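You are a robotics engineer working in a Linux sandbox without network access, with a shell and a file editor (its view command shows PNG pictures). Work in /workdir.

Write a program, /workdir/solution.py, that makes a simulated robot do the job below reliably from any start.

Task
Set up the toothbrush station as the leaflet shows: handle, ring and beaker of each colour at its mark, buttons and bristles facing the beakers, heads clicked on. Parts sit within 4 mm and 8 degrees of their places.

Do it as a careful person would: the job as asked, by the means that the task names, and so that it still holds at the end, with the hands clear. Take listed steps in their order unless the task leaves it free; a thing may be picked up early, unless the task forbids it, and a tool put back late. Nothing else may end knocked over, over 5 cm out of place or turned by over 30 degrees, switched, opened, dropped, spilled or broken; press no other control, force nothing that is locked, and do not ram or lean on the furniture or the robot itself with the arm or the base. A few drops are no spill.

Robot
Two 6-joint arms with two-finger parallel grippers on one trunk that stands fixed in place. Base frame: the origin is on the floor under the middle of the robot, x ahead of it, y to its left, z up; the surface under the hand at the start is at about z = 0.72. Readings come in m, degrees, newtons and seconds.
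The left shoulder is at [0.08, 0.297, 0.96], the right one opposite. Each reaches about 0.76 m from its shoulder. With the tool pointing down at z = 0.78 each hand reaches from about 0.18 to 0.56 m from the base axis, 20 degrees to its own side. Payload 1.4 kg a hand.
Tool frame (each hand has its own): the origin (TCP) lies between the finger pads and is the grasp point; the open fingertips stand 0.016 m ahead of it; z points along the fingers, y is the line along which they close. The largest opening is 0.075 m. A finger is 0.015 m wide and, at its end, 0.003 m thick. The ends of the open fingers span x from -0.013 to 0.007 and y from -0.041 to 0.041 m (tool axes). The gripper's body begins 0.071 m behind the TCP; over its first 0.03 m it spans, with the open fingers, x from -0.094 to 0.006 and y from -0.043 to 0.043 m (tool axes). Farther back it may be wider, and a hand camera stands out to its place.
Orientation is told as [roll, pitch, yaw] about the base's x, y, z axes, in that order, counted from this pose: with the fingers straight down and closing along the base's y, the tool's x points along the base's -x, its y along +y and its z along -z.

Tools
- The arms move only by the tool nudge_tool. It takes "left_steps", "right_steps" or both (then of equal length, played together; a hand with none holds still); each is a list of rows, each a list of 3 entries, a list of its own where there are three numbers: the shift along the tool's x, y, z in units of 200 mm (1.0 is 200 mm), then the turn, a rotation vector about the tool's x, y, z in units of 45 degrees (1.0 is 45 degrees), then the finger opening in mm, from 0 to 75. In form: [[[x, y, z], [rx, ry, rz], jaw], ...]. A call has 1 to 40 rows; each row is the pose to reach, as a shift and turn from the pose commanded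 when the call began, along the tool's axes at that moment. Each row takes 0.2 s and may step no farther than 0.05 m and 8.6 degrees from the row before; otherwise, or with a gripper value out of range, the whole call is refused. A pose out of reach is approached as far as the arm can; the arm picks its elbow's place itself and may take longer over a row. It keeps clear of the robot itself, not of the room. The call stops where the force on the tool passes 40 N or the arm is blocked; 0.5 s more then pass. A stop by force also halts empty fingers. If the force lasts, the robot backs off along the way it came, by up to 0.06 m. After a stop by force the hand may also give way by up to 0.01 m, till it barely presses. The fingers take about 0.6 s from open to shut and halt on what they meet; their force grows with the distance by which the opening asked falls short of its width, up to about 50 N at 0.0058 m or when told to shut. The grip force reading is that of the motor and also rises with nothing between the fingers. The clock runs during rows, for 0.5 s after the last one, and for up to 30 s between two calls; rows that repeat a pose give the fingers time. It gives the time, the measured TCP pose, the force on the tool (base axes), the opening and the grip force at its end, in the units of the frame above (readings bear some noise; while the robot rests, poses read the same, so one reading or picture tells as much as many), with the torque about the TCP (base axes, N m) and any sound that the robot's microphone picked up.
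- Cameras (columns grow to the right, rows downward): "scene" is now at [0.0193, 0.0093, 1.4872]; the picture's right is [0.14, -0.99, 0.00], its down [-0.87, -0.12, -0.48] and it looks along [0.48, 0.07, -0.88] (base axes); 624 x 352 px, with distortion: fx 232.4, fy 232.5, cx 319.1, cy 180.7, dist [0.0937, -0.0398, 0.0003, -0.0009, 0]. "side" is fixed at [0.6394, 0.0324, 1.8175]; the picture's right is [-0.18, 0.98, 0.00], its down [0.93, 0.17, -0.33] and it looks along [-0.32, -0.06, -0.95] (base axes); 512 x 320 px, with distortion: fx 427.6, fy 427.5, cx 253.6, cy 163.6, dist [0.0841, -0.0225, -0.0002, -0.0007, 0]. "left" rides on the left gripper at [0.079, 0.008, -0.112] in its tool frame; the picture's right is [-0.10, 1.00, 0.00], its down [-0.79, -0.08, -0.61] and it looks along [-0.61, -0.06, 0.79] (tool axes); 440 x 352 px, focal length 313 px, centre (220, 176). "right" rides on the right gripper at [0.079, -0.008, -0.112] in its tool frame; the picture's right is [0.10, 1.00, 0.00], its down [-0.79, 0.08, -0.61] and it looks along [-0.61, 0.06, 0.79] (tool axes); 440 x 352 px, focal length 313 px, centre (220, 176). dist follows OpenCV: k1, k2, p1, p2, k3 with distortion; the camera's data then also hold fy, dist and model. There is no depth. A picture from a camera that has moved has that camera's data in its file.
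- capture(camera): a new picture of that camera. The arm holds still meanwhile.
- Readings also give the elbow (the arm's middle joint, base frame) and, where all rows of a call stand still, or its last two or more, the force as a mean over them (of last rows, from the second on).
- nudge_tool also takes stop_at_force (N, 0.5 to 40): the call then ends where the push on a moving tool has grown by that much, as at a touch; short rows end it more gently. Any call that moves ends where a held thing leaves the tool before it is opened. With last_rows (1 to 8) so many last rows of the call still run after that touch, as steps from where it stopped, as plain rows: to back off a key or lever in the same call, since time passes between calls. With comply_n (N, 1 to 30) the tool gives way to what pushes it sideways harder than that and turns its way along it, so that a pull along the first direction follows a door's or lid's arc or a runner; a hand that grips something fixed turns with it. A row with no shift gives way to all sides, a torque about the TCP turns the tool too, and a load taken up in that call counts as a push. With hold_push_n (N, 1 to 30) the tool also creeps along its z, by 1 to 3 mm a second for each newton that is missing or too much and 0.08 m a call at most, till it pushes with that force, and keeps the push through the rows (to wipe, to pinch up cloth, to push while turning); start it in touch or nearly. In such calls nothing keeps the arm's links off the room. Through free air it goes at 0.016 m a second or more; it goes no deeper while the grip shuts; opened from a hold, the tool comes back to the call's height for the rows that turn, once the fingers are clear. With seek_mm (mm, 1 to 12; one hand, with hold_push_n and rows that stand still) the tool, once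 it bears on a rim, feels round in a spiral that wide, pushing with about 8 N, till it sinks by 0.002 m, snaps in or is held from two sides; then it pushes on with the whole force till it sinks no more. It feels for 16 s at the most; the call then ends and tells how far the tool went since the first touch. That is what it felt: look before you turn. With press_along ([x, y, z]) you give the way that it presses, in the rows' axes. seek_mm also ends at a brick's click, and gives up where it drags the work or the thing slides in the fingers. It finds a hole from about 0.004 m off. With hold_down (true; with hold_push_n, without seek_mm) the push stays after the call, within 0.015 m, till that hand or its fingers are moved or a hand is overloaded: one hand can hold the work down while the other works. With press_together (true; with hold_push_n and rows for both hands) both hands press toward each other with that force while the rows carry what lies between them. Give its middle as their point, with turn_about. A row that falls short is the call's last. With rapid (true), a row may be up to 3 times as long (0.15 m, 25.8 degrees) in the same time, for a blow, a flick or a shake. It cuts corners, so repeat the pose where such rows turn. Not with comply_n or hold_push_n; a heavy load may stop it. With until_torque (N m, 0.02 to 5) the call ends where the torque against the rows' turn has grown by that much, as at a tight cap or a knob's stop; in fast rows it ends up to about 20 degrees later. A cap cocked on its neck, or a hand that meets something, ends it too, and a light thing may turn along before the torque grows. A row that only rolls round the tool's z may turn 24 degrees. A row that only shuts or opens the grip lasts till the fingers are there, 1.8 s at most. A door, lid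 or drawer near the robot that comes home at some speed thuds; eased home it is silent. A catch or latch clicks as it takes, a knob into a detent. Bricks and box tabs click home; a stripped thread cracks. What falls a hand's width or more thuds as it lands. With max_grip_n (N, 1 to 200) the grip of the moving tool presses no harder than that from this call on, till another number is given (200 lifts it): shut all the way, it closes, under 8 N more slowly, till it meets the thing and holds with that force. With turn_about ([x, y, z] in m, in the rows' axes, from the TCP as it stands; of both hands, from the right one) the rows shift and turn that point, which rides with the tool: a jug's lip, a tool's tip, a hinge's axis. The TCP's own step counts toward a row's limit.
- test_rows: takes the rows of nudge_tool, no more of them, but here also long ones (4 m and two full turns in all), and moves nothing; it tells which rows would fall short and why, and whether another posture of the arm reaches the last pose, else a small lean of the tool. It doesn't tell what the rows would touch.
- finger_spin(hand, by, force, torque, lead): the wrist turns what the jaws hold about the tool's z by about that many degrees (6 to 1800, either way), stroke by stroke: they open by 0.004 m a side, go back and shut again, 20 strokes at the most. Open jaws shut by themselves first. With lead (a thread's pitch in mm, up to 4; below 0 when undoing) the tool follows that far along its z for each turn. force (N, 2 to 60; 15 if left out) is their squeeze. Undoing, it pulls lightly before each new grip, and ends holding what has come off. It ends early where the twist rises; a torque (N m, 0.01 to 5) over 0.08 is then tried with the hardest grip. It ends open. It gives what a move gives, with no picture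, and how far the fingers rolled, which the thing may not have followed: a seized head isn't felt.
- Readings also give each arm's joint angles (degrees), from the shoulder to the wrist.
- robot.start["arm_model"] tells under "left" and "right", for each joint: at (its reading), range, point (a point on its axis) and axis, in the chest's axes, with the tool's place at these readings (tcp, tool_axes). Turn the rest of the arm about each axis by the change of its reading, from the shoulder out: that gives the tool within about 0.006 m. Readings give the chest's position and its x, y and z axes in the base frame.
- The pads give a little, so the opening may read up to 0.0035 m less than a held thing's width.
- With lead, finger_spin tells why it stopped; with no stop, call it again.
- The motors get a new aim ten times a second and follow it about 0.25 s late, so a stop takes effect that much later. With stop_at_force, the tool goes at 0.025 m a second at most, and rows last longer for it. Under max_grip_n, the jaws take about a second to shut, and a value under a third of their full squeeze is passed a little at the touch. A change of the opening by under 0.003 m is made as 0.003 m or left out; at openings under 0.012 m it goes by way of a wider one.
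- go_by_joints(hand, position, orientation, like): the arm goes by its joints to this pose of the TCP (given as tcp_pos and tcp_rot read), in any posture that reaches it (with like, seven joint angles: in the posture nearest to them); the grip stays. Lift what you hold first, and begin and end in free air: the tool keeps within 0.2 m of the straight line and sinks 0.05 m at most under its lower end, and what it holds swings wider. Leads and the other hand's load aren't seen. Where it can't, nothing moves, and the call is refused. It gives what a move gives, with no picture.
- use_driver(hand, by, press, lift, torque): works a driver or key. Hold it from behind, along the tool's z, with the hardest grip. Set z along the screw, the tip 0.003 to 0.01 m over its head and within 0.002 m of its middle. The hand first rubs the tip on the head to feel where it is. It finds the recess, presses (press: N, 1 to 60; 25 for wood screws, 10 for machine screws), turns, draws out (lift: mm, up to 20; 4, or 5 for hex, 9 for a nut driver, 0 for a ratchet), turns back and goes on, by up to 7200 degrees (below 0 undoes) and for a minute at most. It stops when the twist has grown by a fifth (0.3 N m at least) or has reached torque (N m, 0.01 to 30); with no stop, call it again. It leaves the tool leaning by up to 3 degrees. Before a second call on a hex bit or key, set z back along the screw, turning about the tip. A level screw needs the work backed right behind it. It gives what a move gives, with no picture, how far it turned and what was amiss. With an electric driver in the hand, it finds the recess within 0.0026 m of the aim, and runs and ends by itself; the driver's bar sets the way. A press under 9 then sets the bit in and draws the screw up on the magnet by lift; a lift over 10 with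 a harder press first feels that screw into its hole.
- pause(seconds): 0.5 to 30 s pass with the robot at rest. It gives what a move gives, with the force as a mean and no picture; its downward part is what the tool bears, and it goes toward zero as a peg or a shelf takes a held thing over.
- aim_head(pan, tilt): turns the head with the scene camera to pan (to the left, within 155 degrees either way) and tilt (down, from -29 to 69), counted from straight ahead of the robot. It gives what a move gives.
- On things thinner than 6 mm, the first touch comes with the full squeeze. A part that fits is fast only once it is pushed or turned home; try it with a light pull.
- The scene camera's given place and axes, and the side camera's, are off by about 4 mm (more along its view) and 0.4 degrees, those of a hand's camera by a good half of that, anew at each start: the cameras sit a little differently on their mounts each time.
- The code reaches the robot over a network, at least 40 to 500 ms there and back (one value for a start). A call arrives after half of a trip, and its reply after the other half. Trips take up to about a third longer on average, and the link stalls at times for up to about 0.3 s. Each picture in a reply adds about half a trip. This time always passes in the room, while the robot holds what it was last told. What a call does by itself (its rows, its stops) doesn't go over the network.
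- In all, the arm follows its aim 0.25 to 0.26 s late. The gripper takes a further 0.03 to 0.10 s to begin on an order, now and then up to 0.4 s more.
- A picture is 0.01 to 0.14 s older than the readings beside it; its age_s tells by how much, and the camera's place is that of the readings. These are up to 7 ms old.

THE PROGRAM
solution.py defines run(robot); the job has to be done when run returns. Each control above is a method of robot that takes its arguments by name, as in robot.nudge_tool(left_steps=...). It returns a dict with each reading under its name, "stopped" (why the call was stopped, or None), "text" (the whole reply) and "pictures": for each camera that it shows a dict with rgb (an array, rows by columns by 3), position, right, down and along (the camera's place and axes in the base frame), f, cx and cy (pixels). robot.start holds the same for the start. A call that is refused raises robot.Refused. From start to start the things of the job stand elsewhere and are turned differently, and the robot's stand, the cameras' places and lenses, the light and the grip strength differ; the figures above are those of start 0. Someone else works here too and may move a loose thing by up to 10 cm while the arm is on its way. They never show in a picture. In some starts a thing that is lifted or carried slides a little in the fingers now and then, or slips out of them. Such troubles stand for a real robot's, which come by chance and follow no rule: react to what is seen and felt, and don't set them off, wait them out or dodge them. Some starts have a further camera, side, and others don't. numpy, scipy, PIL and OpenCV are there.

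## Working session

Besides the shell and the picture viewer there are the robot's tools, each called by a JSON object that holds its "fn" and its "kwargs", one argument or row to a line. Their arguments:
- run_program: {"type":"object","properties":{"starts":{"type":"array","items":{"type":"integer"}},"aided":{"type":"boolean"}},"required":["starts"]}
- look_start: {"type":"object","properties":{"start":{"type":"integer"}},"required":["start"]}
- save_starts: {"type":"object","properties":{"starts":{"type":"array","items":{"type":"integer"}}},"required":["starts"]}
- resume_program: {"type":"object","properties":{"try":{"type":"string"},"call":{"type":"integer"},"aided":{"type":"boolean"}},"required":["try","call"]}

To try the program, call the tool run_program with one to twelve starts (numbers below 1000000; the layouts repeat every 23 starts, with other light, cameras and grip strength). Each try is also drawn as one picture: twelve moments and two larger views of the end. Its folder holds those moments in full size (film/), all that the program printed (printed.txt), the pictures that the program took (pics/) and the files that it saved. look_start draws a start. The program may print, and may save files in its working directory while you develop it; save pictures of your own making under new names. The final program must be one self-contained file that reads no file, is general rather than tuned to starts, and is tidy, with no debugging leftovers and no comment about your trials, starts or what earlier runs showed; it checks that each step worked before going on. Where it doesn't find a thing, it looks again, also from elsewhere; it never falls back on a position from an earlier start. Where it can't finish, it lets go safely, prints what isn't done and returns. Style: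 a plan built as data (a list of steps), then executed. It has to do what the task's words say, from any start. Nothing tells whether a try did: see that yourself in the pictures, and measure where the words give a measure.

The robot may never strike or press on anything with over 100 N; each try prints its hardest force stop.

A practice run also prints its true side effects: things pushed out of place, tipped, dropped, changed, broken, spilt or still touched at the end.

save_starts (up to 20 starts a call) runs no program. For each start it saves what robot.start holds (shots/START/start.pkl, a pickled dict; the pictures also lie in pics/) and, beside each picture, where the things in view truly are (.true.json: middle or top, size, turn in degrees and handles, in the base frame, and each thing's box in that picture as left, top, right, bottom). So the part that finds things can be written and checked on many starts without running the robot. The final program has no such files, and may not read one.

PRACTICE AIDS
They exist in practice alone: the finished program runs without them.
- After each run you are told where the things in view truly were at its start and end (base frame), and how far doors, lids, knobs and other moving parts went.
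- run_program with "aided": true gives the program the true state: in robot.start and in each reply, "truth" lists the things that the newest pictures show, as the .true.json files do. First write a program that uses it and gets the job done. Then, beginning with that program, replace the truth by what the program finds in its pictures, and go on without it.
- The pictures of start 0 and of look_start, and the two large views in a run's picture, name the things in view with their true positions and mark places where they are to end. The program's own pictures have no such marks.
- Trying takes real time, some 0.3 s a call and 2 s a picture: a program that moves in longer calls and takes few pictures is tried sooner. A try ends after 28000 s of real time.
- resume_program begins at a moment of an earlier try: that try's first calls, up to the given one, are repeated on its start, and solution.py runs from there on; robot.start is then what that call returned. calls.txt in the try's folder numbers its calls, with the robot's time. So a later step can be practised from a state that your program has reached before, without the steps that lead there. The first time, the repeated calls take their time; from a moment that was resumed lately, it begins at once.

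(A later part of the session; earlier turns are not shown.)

```bash
cd /workdir && cat src/g_work.py
```

```text
# ---------------------------------------------------------------------------- picking

APPROACH, LETTING_GO, RING_FEELING_JAW, LOOKING_JAW = 45., 4.5, 13., 30.
TOUCH_GIVE = .5
ROCKING, ROCKING_TORQUE = dict(ring=12, timer=30), 150


def holder_of(cell, part):
    """The body that takes a part, and the part's place on it."""
    if part.kind in ('ring', 'head'):
        return cell.part('handle', part.colour), shift(z=SHOULDER_Z if part.kind == 'ring' else COLLAR_TOP)
    return cell.base, shift(MARK_X[part.colour], RECESS_Y if part.kind == 'beaker' else POCKET_Y, SEAT_Z)


def seat_of(cell, part):
    holder, local = holder_of(cell, part)
    return holder.pose @ local


def backed_off(poses, distance):
    """Tool poses drawn back along the fingers."""
    return poses @ shift(z=-distance)


class Grasp:
    """A hand's pose on a part, and the turn about its axis with which the part is set in."""

    def __init__(self, part, height, tilt, yaw):
        grip = KINDS[part.kind].grip
        self.local = hand_pose((0, 0, height), yaw, tilt) @ shift(-grip.pad[0], 0, -grip.pad[1])
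        self.height, self.tilt, self.yaw, self.twist = height, tilt, yaw, 0.
        self.width, self.opening, self.origin = grip.width, min(grip.width + grip.opening, OPEN), None


def landmarks(part):
    """Some points on what shows of a standing part."""
    points = part.shape.cloud[part.shape.cloud[:, 2] > part.sunk]
    return carry(upright(part.pose), points[::len(points) // 40 + 1])


def best_of(arm, paths, jaws, ignore, bonus, room, least=1., in_sight=None):
    """Of paths (rows of tool poses), the index and the merit of the roomiest one within reach.

    The points in_sight should show to the hand's camera where the path begins.
    """
    slack = arm.slack(paths).min(1)
    hope = np.minimum(slack / 2, 12) + bonus
    best = None, -np.inf
    for k in np.argsort(-hope):
        if slack[k] > 3 and hope[k] > best[1]:
            gap = arm.clearance(paths[k], jaws, ignore, floor_height=-np.inf).min()
            merit = hope[k] - 3 * max(0, room - gap) - .5 * max(0, 2.3 * room - gap)
            if in_sight is not None and gap > least:
                merit -= 10 * ramp(arm.hidden(paths[k][0], in_sight, ignore), .15, .6)
            if gap > least and merit > best[1]:
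                best = k, merit
    return best


def plan_grasp(cell, arm, part, seat):
    """The grasp that leaves the most room both where the part stands and at a seat, or None."""
    kind, start = KINDS[part.kind], upright(part.pose)
    holder, width = holder_of(cell, part)[0], kind.grip.width
    yaws = {'handle': np.array([90.]), 'head': np.arange(50., 131, 10)}.get(
        part.kind, np.arange(0., 360, 10) - heading(start))
    groups = [[k] for k in range(len(yaws))] if part.has_front else [list(range(len(yaws)))]
    ignore = (part, holder, cell.part('ring', part.colour)) if holder is not cell.base else (part,)
    whims, best = 3 * cell.whim(len(yaws)), (None, -np.inf)
    for rank, (height, tilt) in enumerate(itertools.product(kind.grip.heights, kind.grip.tilts)):
        if 12 - rank * .7 < best[1]:
            break
        grasps = [Grasp(part, height, tilt, yaw) for yaw in yaws]
        tools, opening = np.array([grasp.local for grasp in grasps]), grasps[0].opening
        taking = start @ np.stack([backed_off(tools, APPROACH), backed_off(tools, 8), tools, tools, tools,
                                   shift(z=30) @ tools], 1)
        jaws = np.array([opening, opening, opening, (opening + width) / 2, width, width])
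        setting = seat @ np.stack([tools, backed_off(tools, 25), backed_off(tools, APPROACH),
                                   shift(z=kind.rims[0] + 8) @ tools], 1)
        in_hand = carry(inverse(tools[0]), part.shape.cloud)
        if min(solid.distance(in_hand).min() for solid in arm.palm.shape.solids) < 4:
            continue
        for group in groups:
            take, first = best_of(arm, taking[group], jaws, (part,), whims[group], kind.grip.room,
                                  in_sight=landmarks(part))
            put, second = best_of(arm, setting[group], width + LETTING_GO, ignore,
                                  -abs(wrap(yaws[group] - 90)) / 40, 6, -1.5)
            if take is not None and put is not None and min(first, second) - rank * .7 > best[1]:
                grasp = grasps[group[take]]
                grasp.twist = yaws[group[put]] - grasp.yaw
                best = grasp, min(first, second) - rank * .7
    return best[0]


def pose_on(part, local):
    """A function that gives a hand's pose on a standing part, as the part's estimate improves."""
    facing = heading(part.pose)

    def goal():
        pose = upright(part.pose) if part.kind == 'ring' else part.pose
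        return (pose if part.has_front else pose @ turn(facing - heading(pose))) @ local
    return goal


def come_near(cell, arm, part, goal, jaw):
    """Brings the hand in front of its goal on a part, and makes sure that the part is there."""
    place, tray = part.pose[:3, 3], cell.trays[:part.kind in ('ring', 'head')]
    arm.travel(backed_off(goal(), APPROACH), jaw)
    if not cell.look(arm, *tray, part)[part] or np.linalg.norm(part.pose[:3, 3] - place) > 12:
        part.known = False
        raise Trouble(f'the {part.name} is no longer where it was')


def withdraw(arm, reason):
    """Draws the open hand back from a part that it cannot take."""
    arm.move(backed_off(arm.pose, APPROACH), pace=8)
    raise Trouble(reason)


def feel_height(arm, part, start, level, depths):
    """Lowers the fingertips onto a surface at level over the part's foot, which tells its height."""
    def tips():
        corners = np.concatenate([carry(finger.pose, finger.shape.corners) for finger in arm.fingers])
        return corners[:, 2].min() - part.pose[2, 3] - level + TOUCH_GIVE

    arm.settle(start)
    above = arm.pose
    for depth in tips() + np.array(depths):
        arm.creep(arm.command_for(shift(z=-depth) @ above))
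        say('   felt', round(tips(), 1), 'lag', round(arm.pose[2, 3] - above[2, 3] + depth, 1))
        if arm.pose[2, 3] > above[2, 3] - depth + 2.5:
            part.assume(arm.tool, shift(z=tips()) @ part.pose, sigmas(np.inf, np.inf, np.inf, .5))
            break
    arm.creep(arm.command_for(above), pace=3)


def come_close(cell, arm, part, goal, jaw):
    """Brings the hand from near its goal onto it. Small parts are hard to range, and so are felt."""
    if part.kind == 'ring':
        arm.move(shift(z=20) @ goal(), pace=8, jaw=RING_FEELING_JAW)
        feel_height(arm, part, shift(z=13) @ goal(), RING_HEIGHT, (4.5,))
        arm.set_jaw(max(jaw, LOOKING_JAW))
        cell.look(arm, part)
        arm.set_jaw(jaw)
    else:
        arm.settle(backed_off(goal(), 22))
    if part.kind == 'head':
        feel_height(arm, part, shift(z=2) @ goal(), 0, (4, 9))
    with arm.other.imagined(arm.other.rest):
        gap = arm.clearance(goal()[None], jaw, (part,), floor_height=-np.inf)[0]
    if gap < -.5:
        withdraw(arm, f'there is too little room at the {part.name}')
    if part.kind == 'ring':
        arm.reach(lambda: shift(z=10) @ goal(), .8)
        arm.creep(arm.command_for(goal()), pace=2.5)
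        if arm.off(goal()) > 2.5:
            arm.creep(arm.command_for(shift(z=-2.5) @ goal()))
        return
    arm.settle(goal())
    before = goal()
    cell.look(arm, part)
    if np.linalg.norm((goal() - before)[:3, 3]) > 6:
        part.known = False
        withdraw(arm, f'the {part.name} is not between the fingers')
    if arm.off(goal()) > 1.2:
        arm.reach(goal, 1.2)


def draw_out(cell, arm, ring):
    """Draws a ring that is hemmed in to a free spot, with a corner of the shut fingers in its hole."""
    place, cloud = ring.pose[:3, 3], cell.cloud((ring,))
    cloud = np.r_[cloud[abs(cloud[:, 2] - place[2] - RING_HEIGHT) < RING_HEIGHT - 2, :2], cell.brink]
    ways = turn(np.arange(0, 360, 15))[:, :3, 0] * 14
    way = ways[np.argmax(sum(cdist((place + ways * share)[:, :2], cloud).min(1) for share in (.5, 1)))]
    yaws, tilts = grid(np.arange(0, 360, 10), (32, 22, 14)).T
    tools = hand_pose((0, 0, RING_HEIGHT - 3), yaws, tilts) @ frame(-FINGERTIP)
    paths = upright(ring.pose) @ np.stack([backed_off(tools, APPROACH), shift(z=15) @ tools, shift(z=2) @ tools], 1)
    best = best_of(arm, np.concatenate([paths, frame(way) @ paths], 1), np.array([LOOKING_JAW, LOOKING_JAW, 0] * 2),
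                   (ring,), tilts / 5 + 3 * cell.whim(len(paths)), 3, in_sight=landmarks(ring))[0]
    if best is None:
        raise Trouble(f'there is no clear way to the {ring.name}')
    say('   draw out', yaws[best] + heading(ring.pose), tilts[best], way)
    goal = pose_on(ring, shift(z=2) @ tools[best])
    come_near(cell, arm, ring, goal, LOOKING_JAW)
    come_close(cell, arm, ring, goal, 0.)
    start = shift(z=-3) @ arm.pose
    for share in (0, 1.1, 1.5, 2):
        arm.creep(arm.command_for(frame(share * way) @ start))
        say('   drawn', (arm.pose - start)[:3, 3], arm.force)
        if (arm.pose - start)[:3, 3] @ unit(way) > 11:
            break
    arm.creep(arm.command_for(arm.pose), pace=4)
    ring.restart(None, frame(way) @ upright(ring.pose), STANDING)
    arm.move(shift(z=12) @ arm.pose, backed_off(shift(z=12) @ arm.pose, APPROACH), pace=6)
    arm.set_jaw(LOOKING_JAW)
    ring.known = bool(cell.look(arm, ring)[ring])
    if not ring.known:
        raise Trouble(f'the {ring.name} did not come along')


def take_hold(cell, arm, part, grasp):
    """Shuts the fingers on a part."""
    goal = pose_on(part, grasp.local)
    come_near(cell, arm, part, goal, grasp.opening)
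    come_close(cell, arm, part, goal, grasp.opening)
    miss = between(goal(), arm.pose)
    if np.linalg.norm((arm.pose - goal())[:3, 3] / (3, 3, 5)) < 1:
        arm.set_jaw(0, max_grip_n=KINDS[part.kind].grip.squeeze)
    say('   miss', miss[3:], 'width', round(arm.width, 1), grasp.width)
    if abs(arm.width - grasp.width) > 4:
        arm.set_jaw(grasp.opening)
        part.known = False
        withdraw(arm, f'the fingers missed the {part.name}')
    in_hand = inverse(grasp.local @ motion(miss * [0, 1, 0, 1, 0, 1]))
    sight = np.r_[0, 0, 0, unit(carry(inverse(in_hand), arm.mount[None, :3, 3])[0])]
    part.restart(arm.tool, in_hand, spread(np.array([.5 * DEG, 1.5 * DEG, .5 * DEG, .8, .2, .8]), inverse(in_hand))
                 + spread(sigmas(0, 1.5, 0, 0)) + 1.5 * np.outer(sight, sight))
    arm.held, arm.grasp, grasp.origin, part.placed = part, grasp, arm.pose, False


def let_go(arm, part, jaw):
    """Opens the fingers round a part that stands on the table or a tray, and draws them back."""
    arm.held = None
    arm.set_jaw(jaw)
    part.attach(None)
    arm.move(backed_off(arm.pose, APPROACH), pace=8)


def rock_loose(arm, part, tray):
    """Lifts a part a little; if it is jammed at the tray's lip, it is rocked till it comes free."""
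    start, foot = arm.pose, frame(part.pose[:3, 3])
    side = unit(start[:3, 1] * [1, 1, 0])
    axes = np.cross(UP, np.outer((1, -1), side * np.sign(side @ (foot - tray.pose)[:3, 3])))
    angles, hand = np.arange(0, ROCKING[part.kind] + 1, 3), inverse(foot) @ start
    for stroke in range(8):
        arm.creep(arm.command_for(shift(z=7 + (stroke > 0)) @ start))
        say('   pull', arm.pull(), 'rise', (arm.pose - start)[:3, 3], 'w', arm.width)
        if arm.pull()[2] < 1.8:
            return
        arm.set_jaw(0, max_grip_n=200)
        paths = [foot @ shift(z=1 + 13 * np.sin(angles * DEG) * (part.kind == 'timer')) @ turn(angles, axis) @ hand
                 for axis in axes[:1 + (part.kind == 'timer')]]
        counts = [np.argmin(np.r_[np.minimum(arm.slack(path), arm.clearance(path, arm.width, (tray,), None, -np.inf)), 0] > 1)
                  for path in paths]
        best = np.argmax(counts)
        path = paths[best][:max(counts[best], 1)]
        say('   rock', counts)
        out, back = ([arm.pressing(pose, 1.5 * UP, part.local[:3, 3], way * ROCKING_TORQUE * axes[best])
                      for pose in path[::way]] for way in (1, -1))
        arm.creep(*out, pace=8)
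        say('   out', between(foot, arm.pose @ inverse(hand)) / ([DEG] * 3 + [1] * 3), arm.pull(), arm.width)
        arm.creep(*back, pace=8)
        say('   back', between(foot, arm.pose @ inverse(hand)) / ([DEG] * 3 + [1] * 3), arm.pull(), arm.width)
    arm.creep(arm.command_for(start))
    raise Stuck(f'the {part.name} is stuck in the tray')


def lift_off(cell, arm, part, grasp):
    """Takes hold of a part and lifts it clear of its tray."""
    kind = KINDS[part.kind]
    say('   grasp', grasp.height, grasp.tilt, grasp.yaw, grasp.twist)
    take_hold(cell, arm, part, grasp)
    tray = cell.trays[kind.hand]
    to_lip = max(abs(inverse(tray.pose) @ part.pose)[:2, 3] - TRAY_HALF)
    if part.kind in ROCKING and (abs(to_lip) < 35 or not tray.known):
        try:
            rock_loose(arm, part, tray)
        except Trouble:
            let_go(arm, part, grasp.opening)
            raise
    arm.move(shift(z=36 if kind.racked else 30) @ arm.pose, pace=6)
    say('   lifted lag', round(arm.lag, 1))
    cell.look(arm, part)


def put_down(arm, pose):
    """Sets the held part down on the table or a tray, with the hand at pose."""
    arm.other.park()
    arm.retire(shift(z=40) @ pose)
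    arm.settle(shift(z=30) @ pose)
    arm.creep(arm.command_for(pose), pace=2)
    let_go(arm, arm.held, arm.grasp.opening)


def set_free(cell, arm, ring):
    """Moves a ring that can't be taken the way its seat needs: to a free spot, or at least a little."""
    spots = cell.trays[0].pose @ shift(np.arange(-90, 91, 6), FREE_ROW, TRAY_FLOOR - 1)
    others = cell.cloud((ring, cell.trays[0]))
    room = cdist(spots[:, :3, 3], others[others[:, 2] < TABLE + 40]).min(1)
    spot = spots[np.argmax(np.minimum(room, 36) - np.linalg.norm((spots - ring.pose)[:, :3, 3], axis=1) / 30)]
    arm.other.park()
    grasp = plan_grasp(cell, arm, ring, spot) if cell.trays[0].known else None
    if grasp is None or cell.attempt == 4:
        draw_out(cell, arm, ring)
    else:
        say('   regrasp', spot[:3, 3])
        lift_off(cell, arm, ring, grasp)
        put_down(arm, spot @ turn(grasp.twist) @ grasp.local)


def pick(cell, arm, part):
    """Takes a part from where it stands."""
    if np.linalg.norm(arm.other.pose[:2, 3] - part.pose[:2, 3]) < 260:
        arm.other.park()
    with arm.other.imagined(arm.other.rest):
        grasp = plan_grasp(cell, arm, part, seat_of(cell, part))
    if part.kind == 'ring' and (grasp is None or cell.attempt == 4):
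        set_free(cell, arm, part)
        grasp = plan_grasp(cell, arm, part, seat_of(cell, part))
    if grasp is None:
        raise Trouble(f'there is no clear grasp of the {part.name}')
    lift_off(cell, arm, part, grasp)


# ---------------------------------------------------------------------------- placing

LATTICE = np.array([(1.3 * (i + j % 2 / 2), 1.15 * j) for i in range(-3, 4) for j in range(-4, 5)])
FEELING_OFFSETS = LATTICE[np.argsort(np.linalg.norm((LATTICE - [.01, .1]) / [1, 1.5], axis=1))][:21]
SNAP_FORCES = (16, 21, 26)
SNAP_COURSE = np.r_[np.linspace(.2, 1, 16), np.ones(6), np.linspace(.9, .05, 10)]


def is_astray(cell, part):
    """If a part that was felt to go home is seen farther from its seat than a picture can err."""
    offset = inverse(seat_of(cell, part)) @ part.pose
    return (np.linalg.norm(offset[:3, 3]) > 8 or lean(offset) > 8 or part.kind == 'beaker' and offset[2, 3] > 4
            or part.has_front and abs(heading(offset)) > 15)


def watch(cell, carrier, goal, point, subjects, anew=False):
    """Sets the other hand's camera where it sees a point from the side, with the carrier at goal.

    With anew it is to look from another way than it does now. Gives the arm that is to watch:
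    the carrier itself if the other finds no place.
    """
    observer = carrier.other
    facing, now = heading(goal @ FINGERS_DOWN), unit(point - observer.camera.pose[:3, 3])

    def cost(bearing, far, elevation):
        parallax = np.degrees(np.arccos(np.clip(sight_line(bearing, elevation) @ now, -1, 1)))
        return (abs(abs(wrap(bearing - facing)) - 70) / 20 + far / 60 + abs(elevation - 28) / 25
                + 5 * anew * ramp(parallax, 32, 0))

    with carrier.imagined(goal):
        poses = observer.vantages(point + grid((-8, 8), (-8, 8), (2, 14)), (190, 220, 250, 280, 310, 350, 400),
                                  (12, 20, 28, 36, 45), cost, subjects)
    if observer.visit(poses):
        return observer
    observer.park()
    return carrier


class Placing:
    """Sets the held part into its seat, watched by the other hand."""

    def __init__(self, cell, arm):
        self.cell, self.arm, self.part, self.observer = cell, arm, arm.held, arm
        self.kind, self.holder = KINDS[self.part.kind], holder_of(cell, self.part)[0]
        self.facing = heading(seat_of(cell, self.part) @ turn(arm.grasp.twist) @ arm.grasp.local
                              @ FINGERS_DOWN)
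        self.low_side, self.clear = unit(np.array(self.kind.lean, float)), self.kind.rims[0]

    @property
    def rise(self):
        """Where the part's foot is, seen from its seat."""
        return (inverse(seat_of(self.cell, self.part)) @ self.part.pose)[:3, 3]

    def goal(self, height, offset=(0, 0), leaning=0.):
        """The hand's pose with the part so high over its seat."""
        pose, hand = seat_of(self.cell, self.part) @ shift(*offset, height), inverse(self.part.local)
        spin = 0 if self.part.has_front else self.facing - heading(pose @ hand @ FINGERS_DOWN)
        return pose @ turn(leaning, np.cross(UP, (*self.kind.lean, 0))) @ turn(spin) @ hand

    def command(self, height, offset=(0, 0), leaning=0., down=0., aside=0.):
        """The command for that pose, with the foot pressing down and toward its low side."""
        force = seat_of(self.cell, self.part)[:3, :3] @ np.r_[aside * self.low_side, -down]
        return self.arm.pressing(self.goal(height, offset, leaning), force, self.part.local[:3, 3])

    def look(self, arm):
        """Measures the part and its holder; the carrier's fingers tell where a hidden part is."""
        fingers = self.arm.fingers if arm is not self.arm and self.holder is not self.cell.base else ()
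        return self.cell.look(arm, *self.cell.station(), *fingers, self.part)

    def standoff(self):
        """A pose from which the carrier sees past the part to its seat."""
        poses = np.array([frame(-back * turn(self.facing)[:3, 0] + up * UP) @ self.goal(self.clear + 8)
                          for back in (50, 35, 20, 0) for up in (6, 25)])
        gaps = self.arm.clearance(poses, self.arm.width, load=(self.part.shape, self.part.local))
        return poses[np.argmax(np.minimum(np.minimum(gaps, 2 * self.arm.slack(poses)), 10))]

    def present(self, anew):
        """Sends the other hand to watch, and holds the part before its seat; gives what was seen."""
        cell, arm = self.cell, self.arm
        self.observer = watch(cell, arm, self.goal(self.clear + 8),
                              carry(seat_of(cell, self.part), self.clear * UP[None])[0],
                              (self.part, self.holder), anew)
        seen = self.look(self.observer)
        station = [seen[body] for body in cell.station()]
        if False in station and not any(station) and not anew:
            cell.base.known = False
            raise Trouble('the base is no longer where it was')
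        arm.travel(self.standoff())
        return seen, self.look(arm), self.look(self.observer)

    def approach(self):
        """Brings the part over its seat, and has both measured from two sides."""
        arm, witnesses = self.arm, self.cell.station() if self.holder is self.cell.base else [self.holder]
        looks = self.present(False)
        if self.part.kind in ('dispenser', 'timer') or self.cell.attempt:
            looks += self.present(True)
        arm.move(self.goal(self.clear + 11), pace=8)
        arm.settle(self.goal(self.clear + 6))
        looks += (self.look(arm),)
        if not any(seen[body] for seen in looks for body in witnesses):
            raise Trouble(f'the {self.holder.name} is not to be seen')

    def peck(self, rim, offset):
        """Tries to pass a rim at an offset, with the lower edge of the foot first if it is tipped."""
        arm, low_side = self.arm, self.low_side
        if low_side.any():
            behind = offset - 2.2 * low_side
            arm.creep(self.command(rim - 1, behind, 1), self.command(rim - 1.5, behind, 1, down=.7),
                      self.command(rim - 2, offset + low_side, 1, down=1, aside=1.8),
                      self.command(rim - 4, offset + low_side, .2, down=1.3, aside=.8), pace=2)
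        else:
            arm.creep(self.command(rim - 8, offset))
        say('   peck', offset, '->', self.rise, arm.force)
        return self.rise[2] < rim - 3

    def enter(self, rim, offsets):
        """Feels for the way past a rim. The first touch on the rim tells how high the part truly is."""
        arm, part = self.arm, self.part
        for count, offset in enumerate(offsets):
            above = rim + 3 + 1.5 * self.low_side.any(), offset - 2.2 * self.low_side, 1
            arm.settle(self.goal(*above))
            if count % 7 == 0:
                self.look(self.observer)
            if np.linalg.norm(self.rise[:2] - above[1]) > .5:
                arm.reach(lambda: self.goal(*above), .8)
            say('   above', self.rise, 'rot', between(seat_of(self.cell, part), part.pose)[:3] / DEG)
            if self.peck(rim, offset):
                return
            if count == 0 and self.holder is not self.cell.base and abs(self.rise[2] - rim) < 4:
                before = self.rise
                part.assume(self.holder, shift(z=rim - .5 - self.rise[2]) @ part.pose,
                            sigmas(np.inf, np.inf, np.inf, .6))
                say('   touch', self.rise - before)
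            arm.creep(self.command(rim + 3, offset, 1), pace=3)
        raise Trouble(f'the {part.name} does not go in')

    def lower(self):
        """Lowers the part till it bears on its seat."""
        self.arm.creep(self.command(-2), pace=2)
        for force in (2, 4, 7):
            self.arm.creep(self.command(-1, down=force), pace=4)
            say('   push', force, self.rise, between(seat_of(self.cell, self.part), self.part.pose)[:3] / DEG, self.arm.force)
            if self.rise[2] < 2:
                break
        home = abs(self.rise[2] + 1) < 3.5
        self.arm.creep(self.command(max(self.rise[2], 0) - 1), pace=5)
        if not home:
            raise Trouble(f'the {self.part.name} does not go home')

    def snap_on(self):
        """Presses a head onto its shaft; tells if it snapped. Once on, it is not pulled back."""
        self.arm.creep(self.command(2))
        say('   down', self.rise, self.arm.force)
        if self.rise[2] < 6.5:
            raise Trouble(f'the {self.part.name} went past the shaft')
        snaps = self.cell.snaps
        for force in SNAP_FORCES:
            self.arm.dither([self.command(0, down=share * force) for share in SNAP_COURSE])
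            say('   press', force, self.rise, self.arm.force)
            if self.cell.snaps > snaps:
                return True
        return self.rise[2] < 2

    def release(self):
        """Lets go, and tells if a picture then shows the part out of its place."""
        arm, part = self.arm, self.part
        arm.held, part.placed = None, True
        arm.set_jaw(arm.grasp.width + LETTING_GO + 2.5 * (part.kind != 'timer'))
        part.attach(self.holder)
        part.loosen(spread(sigmas(1, 1, .6, 1.5)))
        arm.move(backed_off(arm.pose, APPROACH), pace=6)
        seen = self.look(self.observer)[part] or self.look(arm)[part]
        say('   left', self.rise, 'rot', between(seat_of(self.cell, part), part.pose)[:3] / DEG)
        astray = seen and is_astray(self.cell, part)
        if self.holder is self.cell.base and not astray:
            part.assume(self.holder, seat_of(self.cell, part) @ turn(0 if part.has_front else heading(part.local)),
                        sigmas(1, 1, 1.2 if part.kind == 'beaker' else .4, .5))
        return astray


def place(cell, arm, part):
    placing = Placing(cell, arm)
    placing.approach()
    try:
        for rim in placing.kind.rims:
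            roomy = rim > placing.kind.rims[-1] or part.kind == 'beaker'
            placing.enter(rim, FEELING_OFFSETS[:9] * 2.3 if roomy else FEELING_OFFSETS)
        snapped = placing.snap_on() if part.kind == 'head' else placing.lower()
    except Trouble:
        if arm.held:
            arm.move(placing.goal(placing.clear + 15), pace=4)
        raise
    astray = placing.release()
    if part.kind == 'head' and not snapped:
        print(f'Not done: the {part.name} did not snap on')
    elif astray and placing.holder is cell.base:
        part.attach(None)
        part.placed = False
        raise Trouble(f'the {part.name} does not sit in its place')
```

```bash
cd /workdir && cat src/h_base.py src/i_plan.py
```

```text
# ---------------------------------------------------------------------------- moving the base

BASE_WEIGHT = 12.
BASE_RIM = np.r_[grid(np.linspace(-1, 1, 13), (-1, 1), (0,)),
                 grid((-1, 1), np.linspace(-1, 1, 5), (0,))] * np.r_[BASE_HALF, 0]

BLOCK_DEPTH = BASE_HALF[1] - BLOCK_FRONT

BaseGrip = collections.namedtuple('BaseGrip', 'local width lift borne point')
BaseGrip.__doc__ = """The hand lifts the base by lift or else draws it, and bears a share of its weight at a point."""
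BASE_GRIPS = (
    [BaseGrip(hand_pose((0, POCKET_Y, 35), yaw, tilt), BLOCK_DEPTH, 12, 1., (0, 8, 14))
     for tilt in (10, 0, 22, -12, 34) for yaw in (0, 180)]
    + [BaseGrip(hand_pose((x, POCKET_Y, 22), yaw, tilt) @ frame(-FINGERTIP), BLOCK_DEPTH, 0, .3, (x, 20, 14))
       for x in (-60, 60, -120, 120) for tilt in (15, 35, 55) for yaw in (0, 180)]
    + [BaseGrip(hand_pose((x, RECESS_Y, SEAT_Z), yaw, tilt) @ frame(-FINGERTIP), 24, 0, -.2, (0, 8, 14))
       for x in (0, -74, 74) for tilt in (20, 35, 50) for yaw in (90, 270)])


def on_table(places):
    """Poses of the base from rows of x, y and heading."""
    return shift(places[..., 0], places[..., 1], TABLE) @ turn(places[..., 2])


def comfort(cell, poses):
    """For poses of the base, how far the arms stay from their limits; far off they are softer."""
    worst = np.full(len(poses), 20.)
    for part in cell.parts:
        if abs(MARK_X[part.colour]) < 50:
            continue
        kind, (holder, seat) = KINDS[part.kind], holder_of(cell, part)
        seat = seat if holder is cell.base else holder_of(cell, holder)[1] @ seat
        yaws = (90,) if part.kind in ('handle', 'dispenser') else (70, 90, 110)
        tools = np.array([Grasp(part, kind.grip.heights[0], tilt, yaw).local
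                          for tilt in kind.grip.tilts[:4] for yaw in yaws])
        tools, arm = poses[:, None] @ seat @ shift(z=kind.rims[0]) @ tools, cell.arms[kind.hand]
        gaps = cell.trunk[0].distance(carry(tools, arm.palm.shape.corners[::3])).min(-1)
        worst = np.minimum(worst, np.minimum(joint_slack(arm.side, tools), gaps / 2).max(1))
    return worst - 12 * ramp(poses[:, 0, 3], 460, 560) - abs(wrap(heading(poses) + 90)) / 2


def base_route(cell):
    """Poses that lead the base to where both arms reach all seats; none if it is there already."""
    start = np.r_[cell.base.pose[:2, 3], heading(cell.base.pose)]

    def room(places):
        return cell.room_at(carry(on_table(places), BASE_RIM)).min(-1)

    goals = grid(np.arange(340, 570, 10), np.arange(-180, 181, 10), np.arange(-125, -54, 5))
    brink = np.median(cell.brink[:, 0])
    goals = goals[(room(goals) > 9) & (carry(on_table(goals), BASE_RIM)[..., 0].min(-1) > brink + 10)]
    ease = comfort(cell, on_table(np.r_[goals, [start]]))
    if ease[-1] >= min(ease.max() - 3, 12):
        return []
    goal = goals[np.argmax(ease[:-1] + np.minimum(room(goals), 25) / 8
                           - np.linalg.norm(goals[:, :2] - start[:2], axis=1) / 200)]
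    best = None, np.inf
    short = wrap(goal[2] - start[2])
    for swing in (short, short - 360 * np.sign(short)):
        end = np.r_[goal[:2], start[2] + swing]
        for via in [None, *grid(np.arange(max(330, brink + 80), 510, 15), goal[1] + np.arange(-45, 46, 5))]:
            keys = np.array([start, end] if via is None else
                            [start, np.r_[via, start[2]], np.r_[via, end[2]], end])
            along = np.r_[0, np.cumsum(np.linalg.norm(np.diff(keys, axis=0) * [1, 1, 2], axis=1))]
            steps = np.linspace(0, along[-1], int(along[-1] / 6) + 2)
            places = np.stack([np.interp(steps, along, column) for column in keys.T], 1)
            wanted = np.minimum(room(start) + steps / 5, 9)
            cost = along[-1] + 40 * (wanted - room(places)).max(initial=0) + places[:, 0].mean() / 2
            if cost < best[1]:
                best = on_table(places), cost
    return best[0]


def choose_base_grip(cell, route):
    """The arm and the grip that take the base farthest along a route, and how far that is."""
    best = None, 1
    for arm, (rank, grip) in itertools.product(cell.arms, enumerate(BASE_GRIPS)):
        tools = np.r_[[backed_off(route[0] @ grip.local, APPROACH)], shift(z=grip.lift) @ route @ grip.local]
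        slack = arm.slack(tools)
        count = np.argmin(np.r_[slack, 0] > 6) - 1
        merit = count * (1 if grip.lift else .2) + min(slack[:count + 2].min(), 25) / 10 - rank / 20
        if arm.held or count < 3 or merit < best[1]:
            continue
        with arm.other.imagined(arm.other.rest):
            gaps = arm.clearance(tools[:count + 1:2], grip.width + 26, (cell.base,), floor_height=-np.inf)
        if gaps.min() > 8:
            best = (arm, grip, count), merit
    if best[0] is None:
        raise Trouble('there is no clear grip on the base')
    return best[0]


def lead_base(arm, base, grip, route):
    """Leads the gripped base along a route, and sets it down at the end."""
    base.attach(arm.tool)
    arm.held, arm.grasp = base, grip
    hand, point = inverse(base.local), carry(base.local, np.array([grip.point], float))[0]
    raised = [arm.pressing(shift(z=grip.lift) @ pose @ hand, grip.borne * BASE_WEIGHT * UP, point) for pose in route]
    arm.follow(line(arm.command, raised[0], 5) + raised[1:] + raised[-1:] * 2)
    say('   carried', base.pose[:3, 3], heading(base.pose), lean(base.pose), arm.width)
    lag = frame((route[-1] - base.pose)[:3, 3] * [1, 1, 0])
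    arm.creep(arm.command_for(lag @ route[-1] @ hand), pace=3)
    arm.creep(arm.command_for(shift(z=TABLE - base.pose[2, 3]) @ upright(base.pose) @ hand), pace=3)
    say('   set', base.pose[:3, 3], heading(base.pose), lean(base.pose))
    arm.held = None
    base.restart(None, shift(*base.pose[:2, 3], TABLE) @ turn(heading(base.pose)), spread(sigmas(.7, 3, 6, 2)))


def move_base(cell, route):
    """Carries the base by its block, or draws it by a wall, along as much of a route as it can."""
    base = cell.base
    arm, grip, count = choose_base_grip(cell, route)
    say('   base grip', arm.name, grip.width, [k for k, g in enumerate(BASE_GRIPS) if g is grip], count, len(route), route[count - 1][:2, 3], heading(route[count - 1]))
    arm.other.park()
    arm.travel(backed_off(base.pose @ grip.local, APPROACH), grip.width + 26)
    if not cell.look(arm)[base] or np.linalg.norm(base.pose[:3, 3] - route[0][:3, 3]) > 15:
        base.known = False
        raise Trouble('the base is no longer where it was')
    arm.move(backed_off(base.pose @ grip.local, 25), pace=8)
    for _ in range(2):
        arm.settle(base.pose @ grip.local)
    arm.set_jaw(0, max_grip_n=200)
    say('   width', arm.width)
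    if abs(arm.width - grip.width) < 5:
        try:
            lead_base(arm, base, grip, route[:count])
        except Trouble as slip:
            withdraw(arm, str(slip))
    arm.set_jaw(grip.width + 20)
    arm.move(backed_off(arm.pose, APPROACH + 25), pace=8)
    if not cell.measure_base(arm, (0,)):
        base.known = False
        raise Trouble('the base is not where it was set down')


def arrange_base(cell):
    """Turns the base to face the robot, within easy reach of both arms."""
    for _ in range(8):
        route = base_route(cell)
        if not len(route):
            return
        move_base(cell, route)
    raise Trouble('the base does not come within reach')




# ---------------------------------------------------------------------------- the job

ATTEMPTS, ATTEMPTS_IF_STUCK = 7, 2
STAGES_TO_WAIT = {2: 1, 4: 2}
STAGES = dict(handle=2, ring=3, head=4, dispenser=5, timer=5, beaker=6)
BELOW = dict(ring='handle', head='ring')
TRAY_SPOTS = ((500, 310), (350, 310), (600, 310), (400, 420), (400, 220), (230, 310), (520, 430), (520, 200),
              (290, 400), (290, 230))

Step = collections.namedtuple('Step', 'stage title action subjects after')
Step.__doc__ = """stage is the step's number on the leaflet; after is the title of the step that it needs."""


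def find_base(cell):
    """Finds the base with the head's camera, and measures it with the free hands' cameras."""
    for pan in (0, 20, -20):
        view = cell.overview(pan)
        rough, seen = cell.base.pose, []
        for arm in cell.arms:
            if cell.base.known and not arm.held:
                seen.append(cell.measure_base(arm, (0, 45)))
                arm.park()
        cell.base.known = any(seen)
        if cell.base.known:
            view.camera.local = frame((cell.base.pose - rough)[:3, 3]) @ view.camera.local
            cell.chart(view)
            return
    raise Trouble('the base is not to be seen')


def tray_spots(cell, arm):
    return [(x, cell.base.pose[1, 3] + arm.side * y) for x, y in TRAY_SPOTS]


def find_parts(cell):
    """Looks over the trays on both sides of the base for all parts."""
    for hand, arm in enumerate(cell.arms):
        parts = cell.waiting(arm)
        cell.search(arm, parts, tray_spots(cell, arm))
        if all(part.known for part in parts if part.kind in ('handle', 'dispenser')):
            cell.measure_tray(hand)
        arm.park()


def find_again(cell, arm, part, place):
    """Looks for a part round the place where it was last seen, then all over its tray."""
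    spots = [place[:2] + offset for offset in ((0, 0), (-70, 0), (70, 0))]
    arm.other.park()
    return cell.search(arm, [part], spots + tray_spots(cell, arm))


def take_stock(cell, arm):
    """Looks over the parts that wait for a hand, and finds those that have been moved meanwhile."""
    parts = [part for part in cell.waiting(arm) if part.known]
    places = np.array([part.pose[:3, 3] for part in parts])
    if not parts or not cell.view_from_above(arm, (places.min(0) + places.max(0)) / 2 + 30 * UP):
        return
    cell.look(arm, cell.trays[cell.arms.index(arm)])
    view = cell.view
    gone = {part: part.pose for part in parts if cell.is_gone(view, part)}
    for part in gone:
        say('   gone', part.name, part.pose[:3, 3])
        part.known = False
    view.bodies, view.maps = cell.bodies(), {}
    for part in [part for part in gone if not cell.detect(view, part)]:
        if not find_again(cell, arm, part, gone[part][:3, 3]):
            part.restart(None, gone[part], STANDING)
            part.known = True


def set_up_base(cell):
    if not cell.base.known:
        find_base(cell)
    if not any(part.placed for part in cell.parts):
        arrange_base(cell)


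def install(cell, part):
    """Brings a part to its seat, from whatever state an earlier attempt has left."""
    arm = cell.arms[KINDS[part.kind].hand]
    below = BELOW.get(part.kind)
    if below and not cell.part(below, part.colour).placed:
        raise Trouble(f'its {below} is not in place')
    if not cell.base.known:
        set_up_base(cell)
    if arm.held is not part:
        if not part.known and not find_again(cell, arm, part, part.pose[:3, 3]):
            raise Trouble(f'the {part.name} is not to be seen')
        take_stock(cell, arm)
        pick(cell, arm, part)
    place(cell, arm, part)


def clear_hands(cell):
    for arm in cell.arms:
        arm.park()


def make_plan(cell):
    """The leaflet's steps: base, handles, rings, heads, dispensers and timer, beakers."""
    plan = [Step(0, 'find the base', find_base, (), None),
            Step(0, 'find the parts', find_parts, (), 'find the base'),
            Step(1, 'turn the base to the front', set_up_base, (), 'find the parts')]
    for part in cell.parts:
        after = f'set in the {part.colour} {BELOW[part.kind]}' if part.kind in BELOW else plan[2].title
        plan.append(Step(STAGES[part.kind], f'set in the {part.name}', install, (part,), after))
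    return plan + [Step(np.inf, 'clear the hands', clear_hands, (), None)]


def carry_out(cell, plan):
    """Does the steps in their order. A step that fails is tried again, each time a little differently.

    If its part can't be taken, the rest of its stage goes first, and later the next stage too,
    since their parts may be in its way.
    """
    queue = [(step, 0) for step in plan]
    while queue:
        titles = [step.title for step, _ in queue]
        step, cell.attempt = queue.pop([step.after in titles for step, _ in queue].index(False))
        say('==', step.title, cell.attempt, f'{cell.time:.0f}s')
        try:
            step.action(cell, *step.subjects)
        except (Trouble, cell.robot.Refused) as trouble:
            say('!', step.title, str(trouble), f'#{cell.robot.n}')
            loaded = [arm for arm in cell.arms if arm.held]
            if cell.attempt + 1 < (ATTEMPTS_IF_STUCK if isinstance(trouble, Stuck) else ATTEMPTS):
                wait = 0 if loaded else STAGES_TO_WAIT.get(cell.attempt, 0)
                ahead = sum(other.stage < step.stage + wait for other, _ in queue) if wait else 0
                queue.insert(ahead, (step, cell.attempt + 1))
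                continue
            print(f'Not done: {step.title} ({trouble})')
            for arm in loaded:
                with contextlib.suppress(Trouble, cell.robot.Refused):
                    put_down(arm, arm.grasp.origin)


def run(robot):
    cell = Cell(robot)
    carry_out(cell, make_plan(cell))
```

```bash
cd /workdir && cat src/e_arm.py
```

```text
# ---------------------------------------------------------------------------- arms

OPEN = 75.
JOINT_FRICTION = np.array([.2, .3, -.28, .18, .24, .22]) * DEG
JOINT_STIFFNESS = np.array([80e3, 80e3, 80e3, 10e3, 10e3, 10e3])
DITHER = (2.5, -2.2, 1.9, -1.6, 1.3, -1., .7, -.4, 0., 0.)
LINK_RADIUS, HAND_GAP = 42., 58.
CLUTTER_TOP = TABLE + 25
CAMERA_DIP = 52.4


class Trouble(Exception):
    """Something did not go as planned."""


class Stuck(Trouble):
    """A part does not come free with a fair pull."""


def line(start, end, pace):
    """Poses after start up to end, pace mm apart at the most."""
    way = between(start, end)
    count = int(max(np.linalg.norm(way[3:]) / pace, np.linalg.norm(way[:3]) / (pace * .2 * DEG))) + 1
    return list(start @ motion(np.outer(np.arange(1, count + 1) / count, way)))


def sight_line(bearing, elevation):
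    """The way that a camera looks, from its bearing and its elevation over what it looks at."""
    return (turn(bearing) @ turn(elevation, (0, 1, 0)))[..., :3, 0]


def link_points(side, tool):
    """Points along the upper arm, the forearm and the wrist."""
    joints = solve_arm(side, tool)[1]
    shares = np.linspace(0, 1, 7)[:, None]
    return np.concatenate([joints[..., k:k + 1, :] * (1 - shares) + joints[..., k + 1:k + 2, :] * shares
                           for k in (1, 2, 3)], -2)


class Arm:
    """One arm with its gripper and camera. Poses given to it are true poses in the room."""

    def __init__(self, cell, name):
        self.cell, self.name, self.side = cell, name, 1 if name == 'left' else -1
        self.mount, start = camera_mount(self.side), cell.robot.start
        self.bias = np.zeros(3)
        self.command = self.reading_in(start)
        self.tool = Tool(cell.belief, self.side, self.command)
        self.camera = Body(cell.belief, self.tool, self.mount, sigmas(.25, .25, 1.4, 3.))
        self.fingers = [Fixture(cell.belief, self.tool, np.eye(4), finger_shape(side), 'finger')
                        for side in (1, -1)]
        self.palm = Fixture(cell.belief, self.tool, np.eye(4), palm_shape(self.side), 'palm')
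        self.white, self.balanced = WHITE, False
        self.rest = hand_pose((330, 400 * self.side, 1030), 10 * self.side, 25)
        self.jaw, self.held, self.grasp = OPEN, None, None
        self.take(start)

    @property
    def pose(self):
        return self.tool.pose

    @property
    def other(self):
        return self.cell.arms[self.cell.arms[0] is self]

    @property
    def lag(self):
        """How far the hand trails its command."""
        return np.linalg.norm(between(self.tool.reading, self.command)[3:])

    def reading_in(self, reply):
        axes = Rotation.from_euler('xyz', reply[f'{self.name}_tcp_rot'], degrees=True).as_matrix()
        return frame(np.array(reply[f'{self.name}_tcp_pos']) * 1000 + self.bias, axes) @ FINGERS_DOWN

    def take(self, reply):
        self.tool.read(self.reading_in(reply))
        self.width = reply[f'{self.name}_width'] * 1000
        self.force = np.array(reply[f'{self.name}_contact_force'])
        for finger, side in zip(self.fingers, (1, -1)):
            finger.local = shift(0, side * self.width / 2)

    def capture(self):
        picture = self.cell.robot.capture(camera=self.name)['pictures'][self.name]
        reading = picture_pose(picture) @ inverse(self.mount)
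        self.bias += .3 * np.clip(reading[:3, 3] - self.tool.reading[:3, 3], -1, 1)
        self.tool.read(reading)
        return View(picture, self.camera, self.white, self.cell.bodies())

    # -- moving

    def follow(self, commands, jaw=None, **options):
        """Runs through commanded poses, one row each; gives the reply of the last call."""
        self.jaw = self.jaw if jaw is None else float(np.clip(jaw, 0, OPEN))
        for first in range(0, len(commands), 40):
            ways = [between(self.command, pose) for pose in commands[first:first + 40]]
            rows = [[(way[3:] / 200).tolist(), (way[:3] / DEG / 45).tolist(), self.jaw] for way in ways]
            reply = self.cell.call('nudge_tool', **{f'{self.name}_steps': rows}, **options)
            self.command = commands[first + len(rows) - 1]
            if reply['stopped'] or 'out of reach' in reply['text'] and self.lag > 4:
                self.command = self.tool.reading
                break
        if self.held and self.width < self.grasp.width - 6:
            part, self.held = self.held, None
            part.attach(None)
            part.known = False
            raise Trouble(f'the {part.name} slipped out of the fingers')
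        return reply

    def command_for(self, pose):
        return self.tool.reading_for(pose)

    def move(self, *poses, pace=10., jaw=None, **options):
        """Goes along straight lines through the poses, coming to rest at each."""
        commands = [self.command]
        for pose in poses:
            legs = line(commands[-1], self.command_for(pose), pace)
            ease = line(([commands[-1]] + legs)[-2], legs[-1], pace / 2.5)
            commands += legs[:-1] + ease + [legs[-1]]
        return self.follow(commands[1:], jaw, **options)

    def bent(self, command, angles):
        """The command with the joints turned on by these angles."""
        _, points, axes = solve_arm(self.side, command)
        for joint in (frame(points, rotation(axes * angles[:, None])) @ frame(-points))[::-1]:
            command = joint @ command
        return command

    def pressing(self, pose, force, point, torque=(0, 0, 0)):
        """The command for pressing with a force at a point of the tool: the soft joints give."""
        command = self.command_for(pose)
        _, points, axes = solve_arm(self.side, command)
        torques = dot(np.cross(carry(command, np.array([point], float)) - points, force) + torque, axes)
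        return self.bent(command, torques / JOINT_STIFFNESS)

    def pull(self):
        """The force with which the hand pulls, from how far its joints have given."""
        _, points, axes = solve_arm(self.side, self.tool.reading)
        given = np.c_[axes, np.cross(points - self.tool.reading[:3, 3], axes)]
        way = np.kron(np.eye(2), self.tool.reading[:3, :3]) @ between(self.tool.reading, self.command)
        return np.linalg.solve(given.T @ (given / JOINT_STIFFNESS[:, None]), way)[3:]

    def dither(self, commands, fade=DITHER[-5:]):
        """Runs through commands with a shake that keeps the joints free, and fades at the end."""
        sizes = [1.2 * (-1) ** k for k in range(len(commands))] + list(fade)
        shaken = [self.bent(command, size * JOINT_FRICTION)
                  for command, size in zip(commands + commands[-1:] * len(fade), sizes)]
        if 'the other arm' in self.follow(shaken)['text']:
            self.other.park()
            self.follow(line(self.command, shaken[0], 5) + shaken)

    def creep(self, *stops, pace=1.5):
        """Goes slowly through commanded poses."""
        stops = (self.command, *stops)
        self.dither([pose for start, end in zip(stops, stops[1:]) for pose in line(start, end, pace)])

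    def settle(self, pose):
        """Comes to rest at a nearby pose in free air; later rows make up for what it misses by."""
        self.dither(line(self.command, self.command_for(pose), 8), DITHER)
        trailing = between(self.command, self.tool.reading)
        self.command = self.command @ motion(trailing * np.clip(self.lag / 2, .5, .9))

    def reach(self, goal, within):
        """Settles at the pose that the function goal gives, again if it is missed by more than within."""
        for _ in range(3):
            self.settle(goal())
            if self.off(goal()) < within:
                break

    def off(self, pose):
        """How far the hand is from a pose."""
        return np.linalg.norm(between(self.pose, pose)[3:])

    def set_jaw(self, jaw, **options):
        self.follow([self.command], jaw, **options)

    # -- keeping clear

    @contextlib.contextmanager
    def imagined(self, pose):
        """Lets the other arm plan as if this hand were at pose."""
        self.tool.pose, before = pose, self.tool.pose
        try:
            yield
        finally:
            self.tool.pose = before

    def outline(self):
        """Points all over the gripper, in the tool's axes."""
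        return np.concatenate([carry(body.local, body.shape.cloud[::12]) for body in (self.palm, *self.fingers)])

    def clearance(self, poses, jaw, ignore=(), load=None, floor_height=CLUTTER_TOP):
        """For each pose, the gap between the hand (with a load: shape, pose in the hand) and the room."""
        shapes = [(self.palm.shape, np.eye(4))] + [(finger.shape, shift(0, side * jaw / 2))
                                                   for finger, side in zip(self.fingers, (1, -1))]
        shapes += [load] if load else []
        cloud = self.cell.cloud((self.palm, *self.fingers, self.held, *ignore))
        links, other_links = link_points(self.side, poses), link_points(-self.side, self.other.pose)
        hand, other_hand = carry(poses, self.outline()), carry(self.other.pose, self.other.outline())
        gaps = np.minimum.reduce([
            cdist(own.reshape(-1, 3), others).reshape(len(poses), -1).min(1) - margin
            for own, others, margin in ((links, other_links, 2 * LINK_RADIUS + 15), (hand, other_hand, HAND_GAP),
                                        (links, other_hand, LINK_RADIUS + 15), (hand, other_links, LINK_RADIUS + 15))])
        gaps = np.minimum(gaps, 60.)
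        readings = self.tool.reading_for(poses)
        for shape, local in shapes:
            corners, as_read = (carry(these @ local, shape.corners) for these in (poses, readings))
            floor = CLUTTER_TOP if shape is self.palm.shape else floor_height
            gaps = np.minimum.reduce([gaps, corners[..., 2].min(1) - floor,
                                      *(3 * solid.distance(np.concatenate([corners, as_read], 1)).min(1)
                                        for solid in self.cell.trunk)])
            for k, back in enumerate(inverse(poses @ local)):
                points = carry(back, cloud)
                points = points[((points > shape.low - gaps[k]) & (points < shape.high + gaps[k])).all(1)]
                gaps[k] = min(gaps[k], *(solid.distance(points).min(initial=np.inf) for solid in shape.solids))
        return gaps

    def slack(self, poses):
        return joint_slack(self.side, self.tool.reading_for(poses))

    def route(self, goal, jaw):
        """The poses to pass on the clearest way to the goal, and by how much it lacks room."""
        start, load = self.pose, (self.held.shape, self.held.local) if self.held else None
        end_gaps = self.clearance(np.array([start, goal]), jaw, load=load)
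        inward = unit((2 * SHOULDER * [1, self.side, 0] - goal[:3, 3] - start[:3, 3]) * [1, 1, 0])
        swing, best = heading(goal @ FINGERS_DOWN) - heading(start @ FINGERS_DOWN), (None, np.inf)
        for height, pull in itertools.product((0, 850, 890, 930, 970, 1010, 1060),
                                              (0, 60 * inward, (60, 0, 0), (-50, 0, 0))):
            raised = [frame(pull + UP * max(0, height - pose[2, 3])) @ pose for pose in (start, goal)]
            halfway = frame((raised[0] + raised[1])[:3, 3] / 2, (turn(swing / 2) @ start)[:3, :3])
            stops = [raised[0], halfway, raised[1]] if abs(swing) > 150 else raised
            stops = [pose for pose in stops if not (np.allclose(pose, start) or np.allclose(pose, goal))] + [goal]
            poses = np.array([pose for a, b in zip([start] + stops, stops) for pose in line(a, b, 16)])
            if self.slack(poses)[1:].min(initial=9) < min(0, self.slack(start)):
                continue
            wanted = np.minimum.reduce([
                np.minimum(gap + .2 * np.linalg.norm(poses[:, :3, 3] - end[:3, 3], axis=1) - 3, 25)
                for gap, end in zip(end_gaps, (start, goal))])
            lack = (wanted - self.clearance(poses, jaw, load=load)).max()
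            if lack < best[1]:
                best = stops, lack
            if lack <= 0:
                break
        return best

    def travel(self, goal, jaw=None):
        """Goes to a pose in free air, around everything that is known."""
        widest = self.width if self.held else max(self.width, self.jaw if jaw is None else jaw)
        stops, lack = self.route(goal, widest)
        if lack > 8:
            self.other.park()
            stops, lack = self.route(goal, widest)
        if lack > 15:
            raise Trouble(f'the {self.name} hand has no clear way')
        self.move(*stops, pace=22 if self.held else 32, jaw=jaw)
        if 7 < self.off(goal) < 30:
            self.settle(goal)
        if self.off(goal) > 20:
            self.command = self.tool.reading
            self.other.park()
            raise Trouble(f'the {self.name} hand fell short of its goal')

    def retire(self, goal):
        """Goes to a pose high up by the clearest way that there is."""
        if self.off(goal) > 30:
            self.move(*(self.route(goal, self.width)[0] or [goal]), pace=22 if self.held else 32)

    def park(self):
        self.retire(frame(self.rest[:3, 3], self.pose[:3, :3]) if self.held else self.rest)

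    def hidden(self, pose, points, subjects):
        """The share of the points that things other than the subjects hide, with the hand at pose."""
        eye, own = (pose @ self.mount)[:3, 3], (self.palm, *self.fingers, *subjects)
        room = {body: body.pose for body in self.cell.bodies() if body not in own}
        return np.mean(first_hits(eye, unit(points - eye), room)[2] < np.linalg.norm(points - eye, axis=1))

    def vantages(self, points, distances, elevations, cost, subjects=()):
        """A few different hand poses from which the camera has the points in sight, the cheapest first.

        cost takes the camera's bearings, distances and elevations. The points come to lie off the
        camera's axis, clear of the fingers; the subjects may hide them.
        """
        bearing, distance, elevation, skew = grid(np.arange(-128, 129, 8), distances, elevations,
                                                  (0, -18, 18)).T
        sight = sight_line(bearing, elevation)
        eyes = points.mean(0) - distance[:, None] * sight
        poses = hand_pose((0, 0, 0), bearing, CAMERA_DIP - elevation + 10)
        poses = poses @ turn(skew, self.mount[:3, 1])
        poses[:, :3, 3] = eyes - poses[:, :3, :3] @ self.mount[:3, 3]
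        slack = self.slack(poses)
        apart = cdist(poses[:, :3, 3], carry(self.other.pose, self.other.outline())).min(1)
        costs = cost(bearing, distance, elevation) + ramp(slack, 20, 0) + abs(skew) / 25
        costs += self.cell.whim(len(costs))
        usable = np.nonzero((slack > 5) & (apart > HAND_GAP))[0]
        links, found = link_points(-self.side, self.other.pose), []
        for k in usable[np.argsort(costs[usable])]:
            if any(np.linalg.norm(eyes[k] - eyes[other]) < 60 for other in found):
                continue
            ray = eyes[k] + np.outer(np.linspace(0, distance[k], 12), sight[k])
            if (self.hidden(poses[k], points, subjects) < .3 and cdist(ray, links).min() > LINK_RADIUS
                    and self.clearance(poses[k:k + 1], self.width)[0] > 20):
                found.append(k)
                if len(found) == 3:
                    break
        say('   vantage', *(f'[{bearing[k]:.0f} {distance[k]:.0f} {elevation[k]:.0f} {skew[k]:.0f}]' for k in found))
        return poses[found]

    def visit(self, poses):
        """Goes, with open fingers, to the first of the poses that it can get to; tells if there was one."""
        for pose in poses:
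            with contextlib.suppress(Trouble):
                self.travel(pose, OPEN)
                return True
        return False
```

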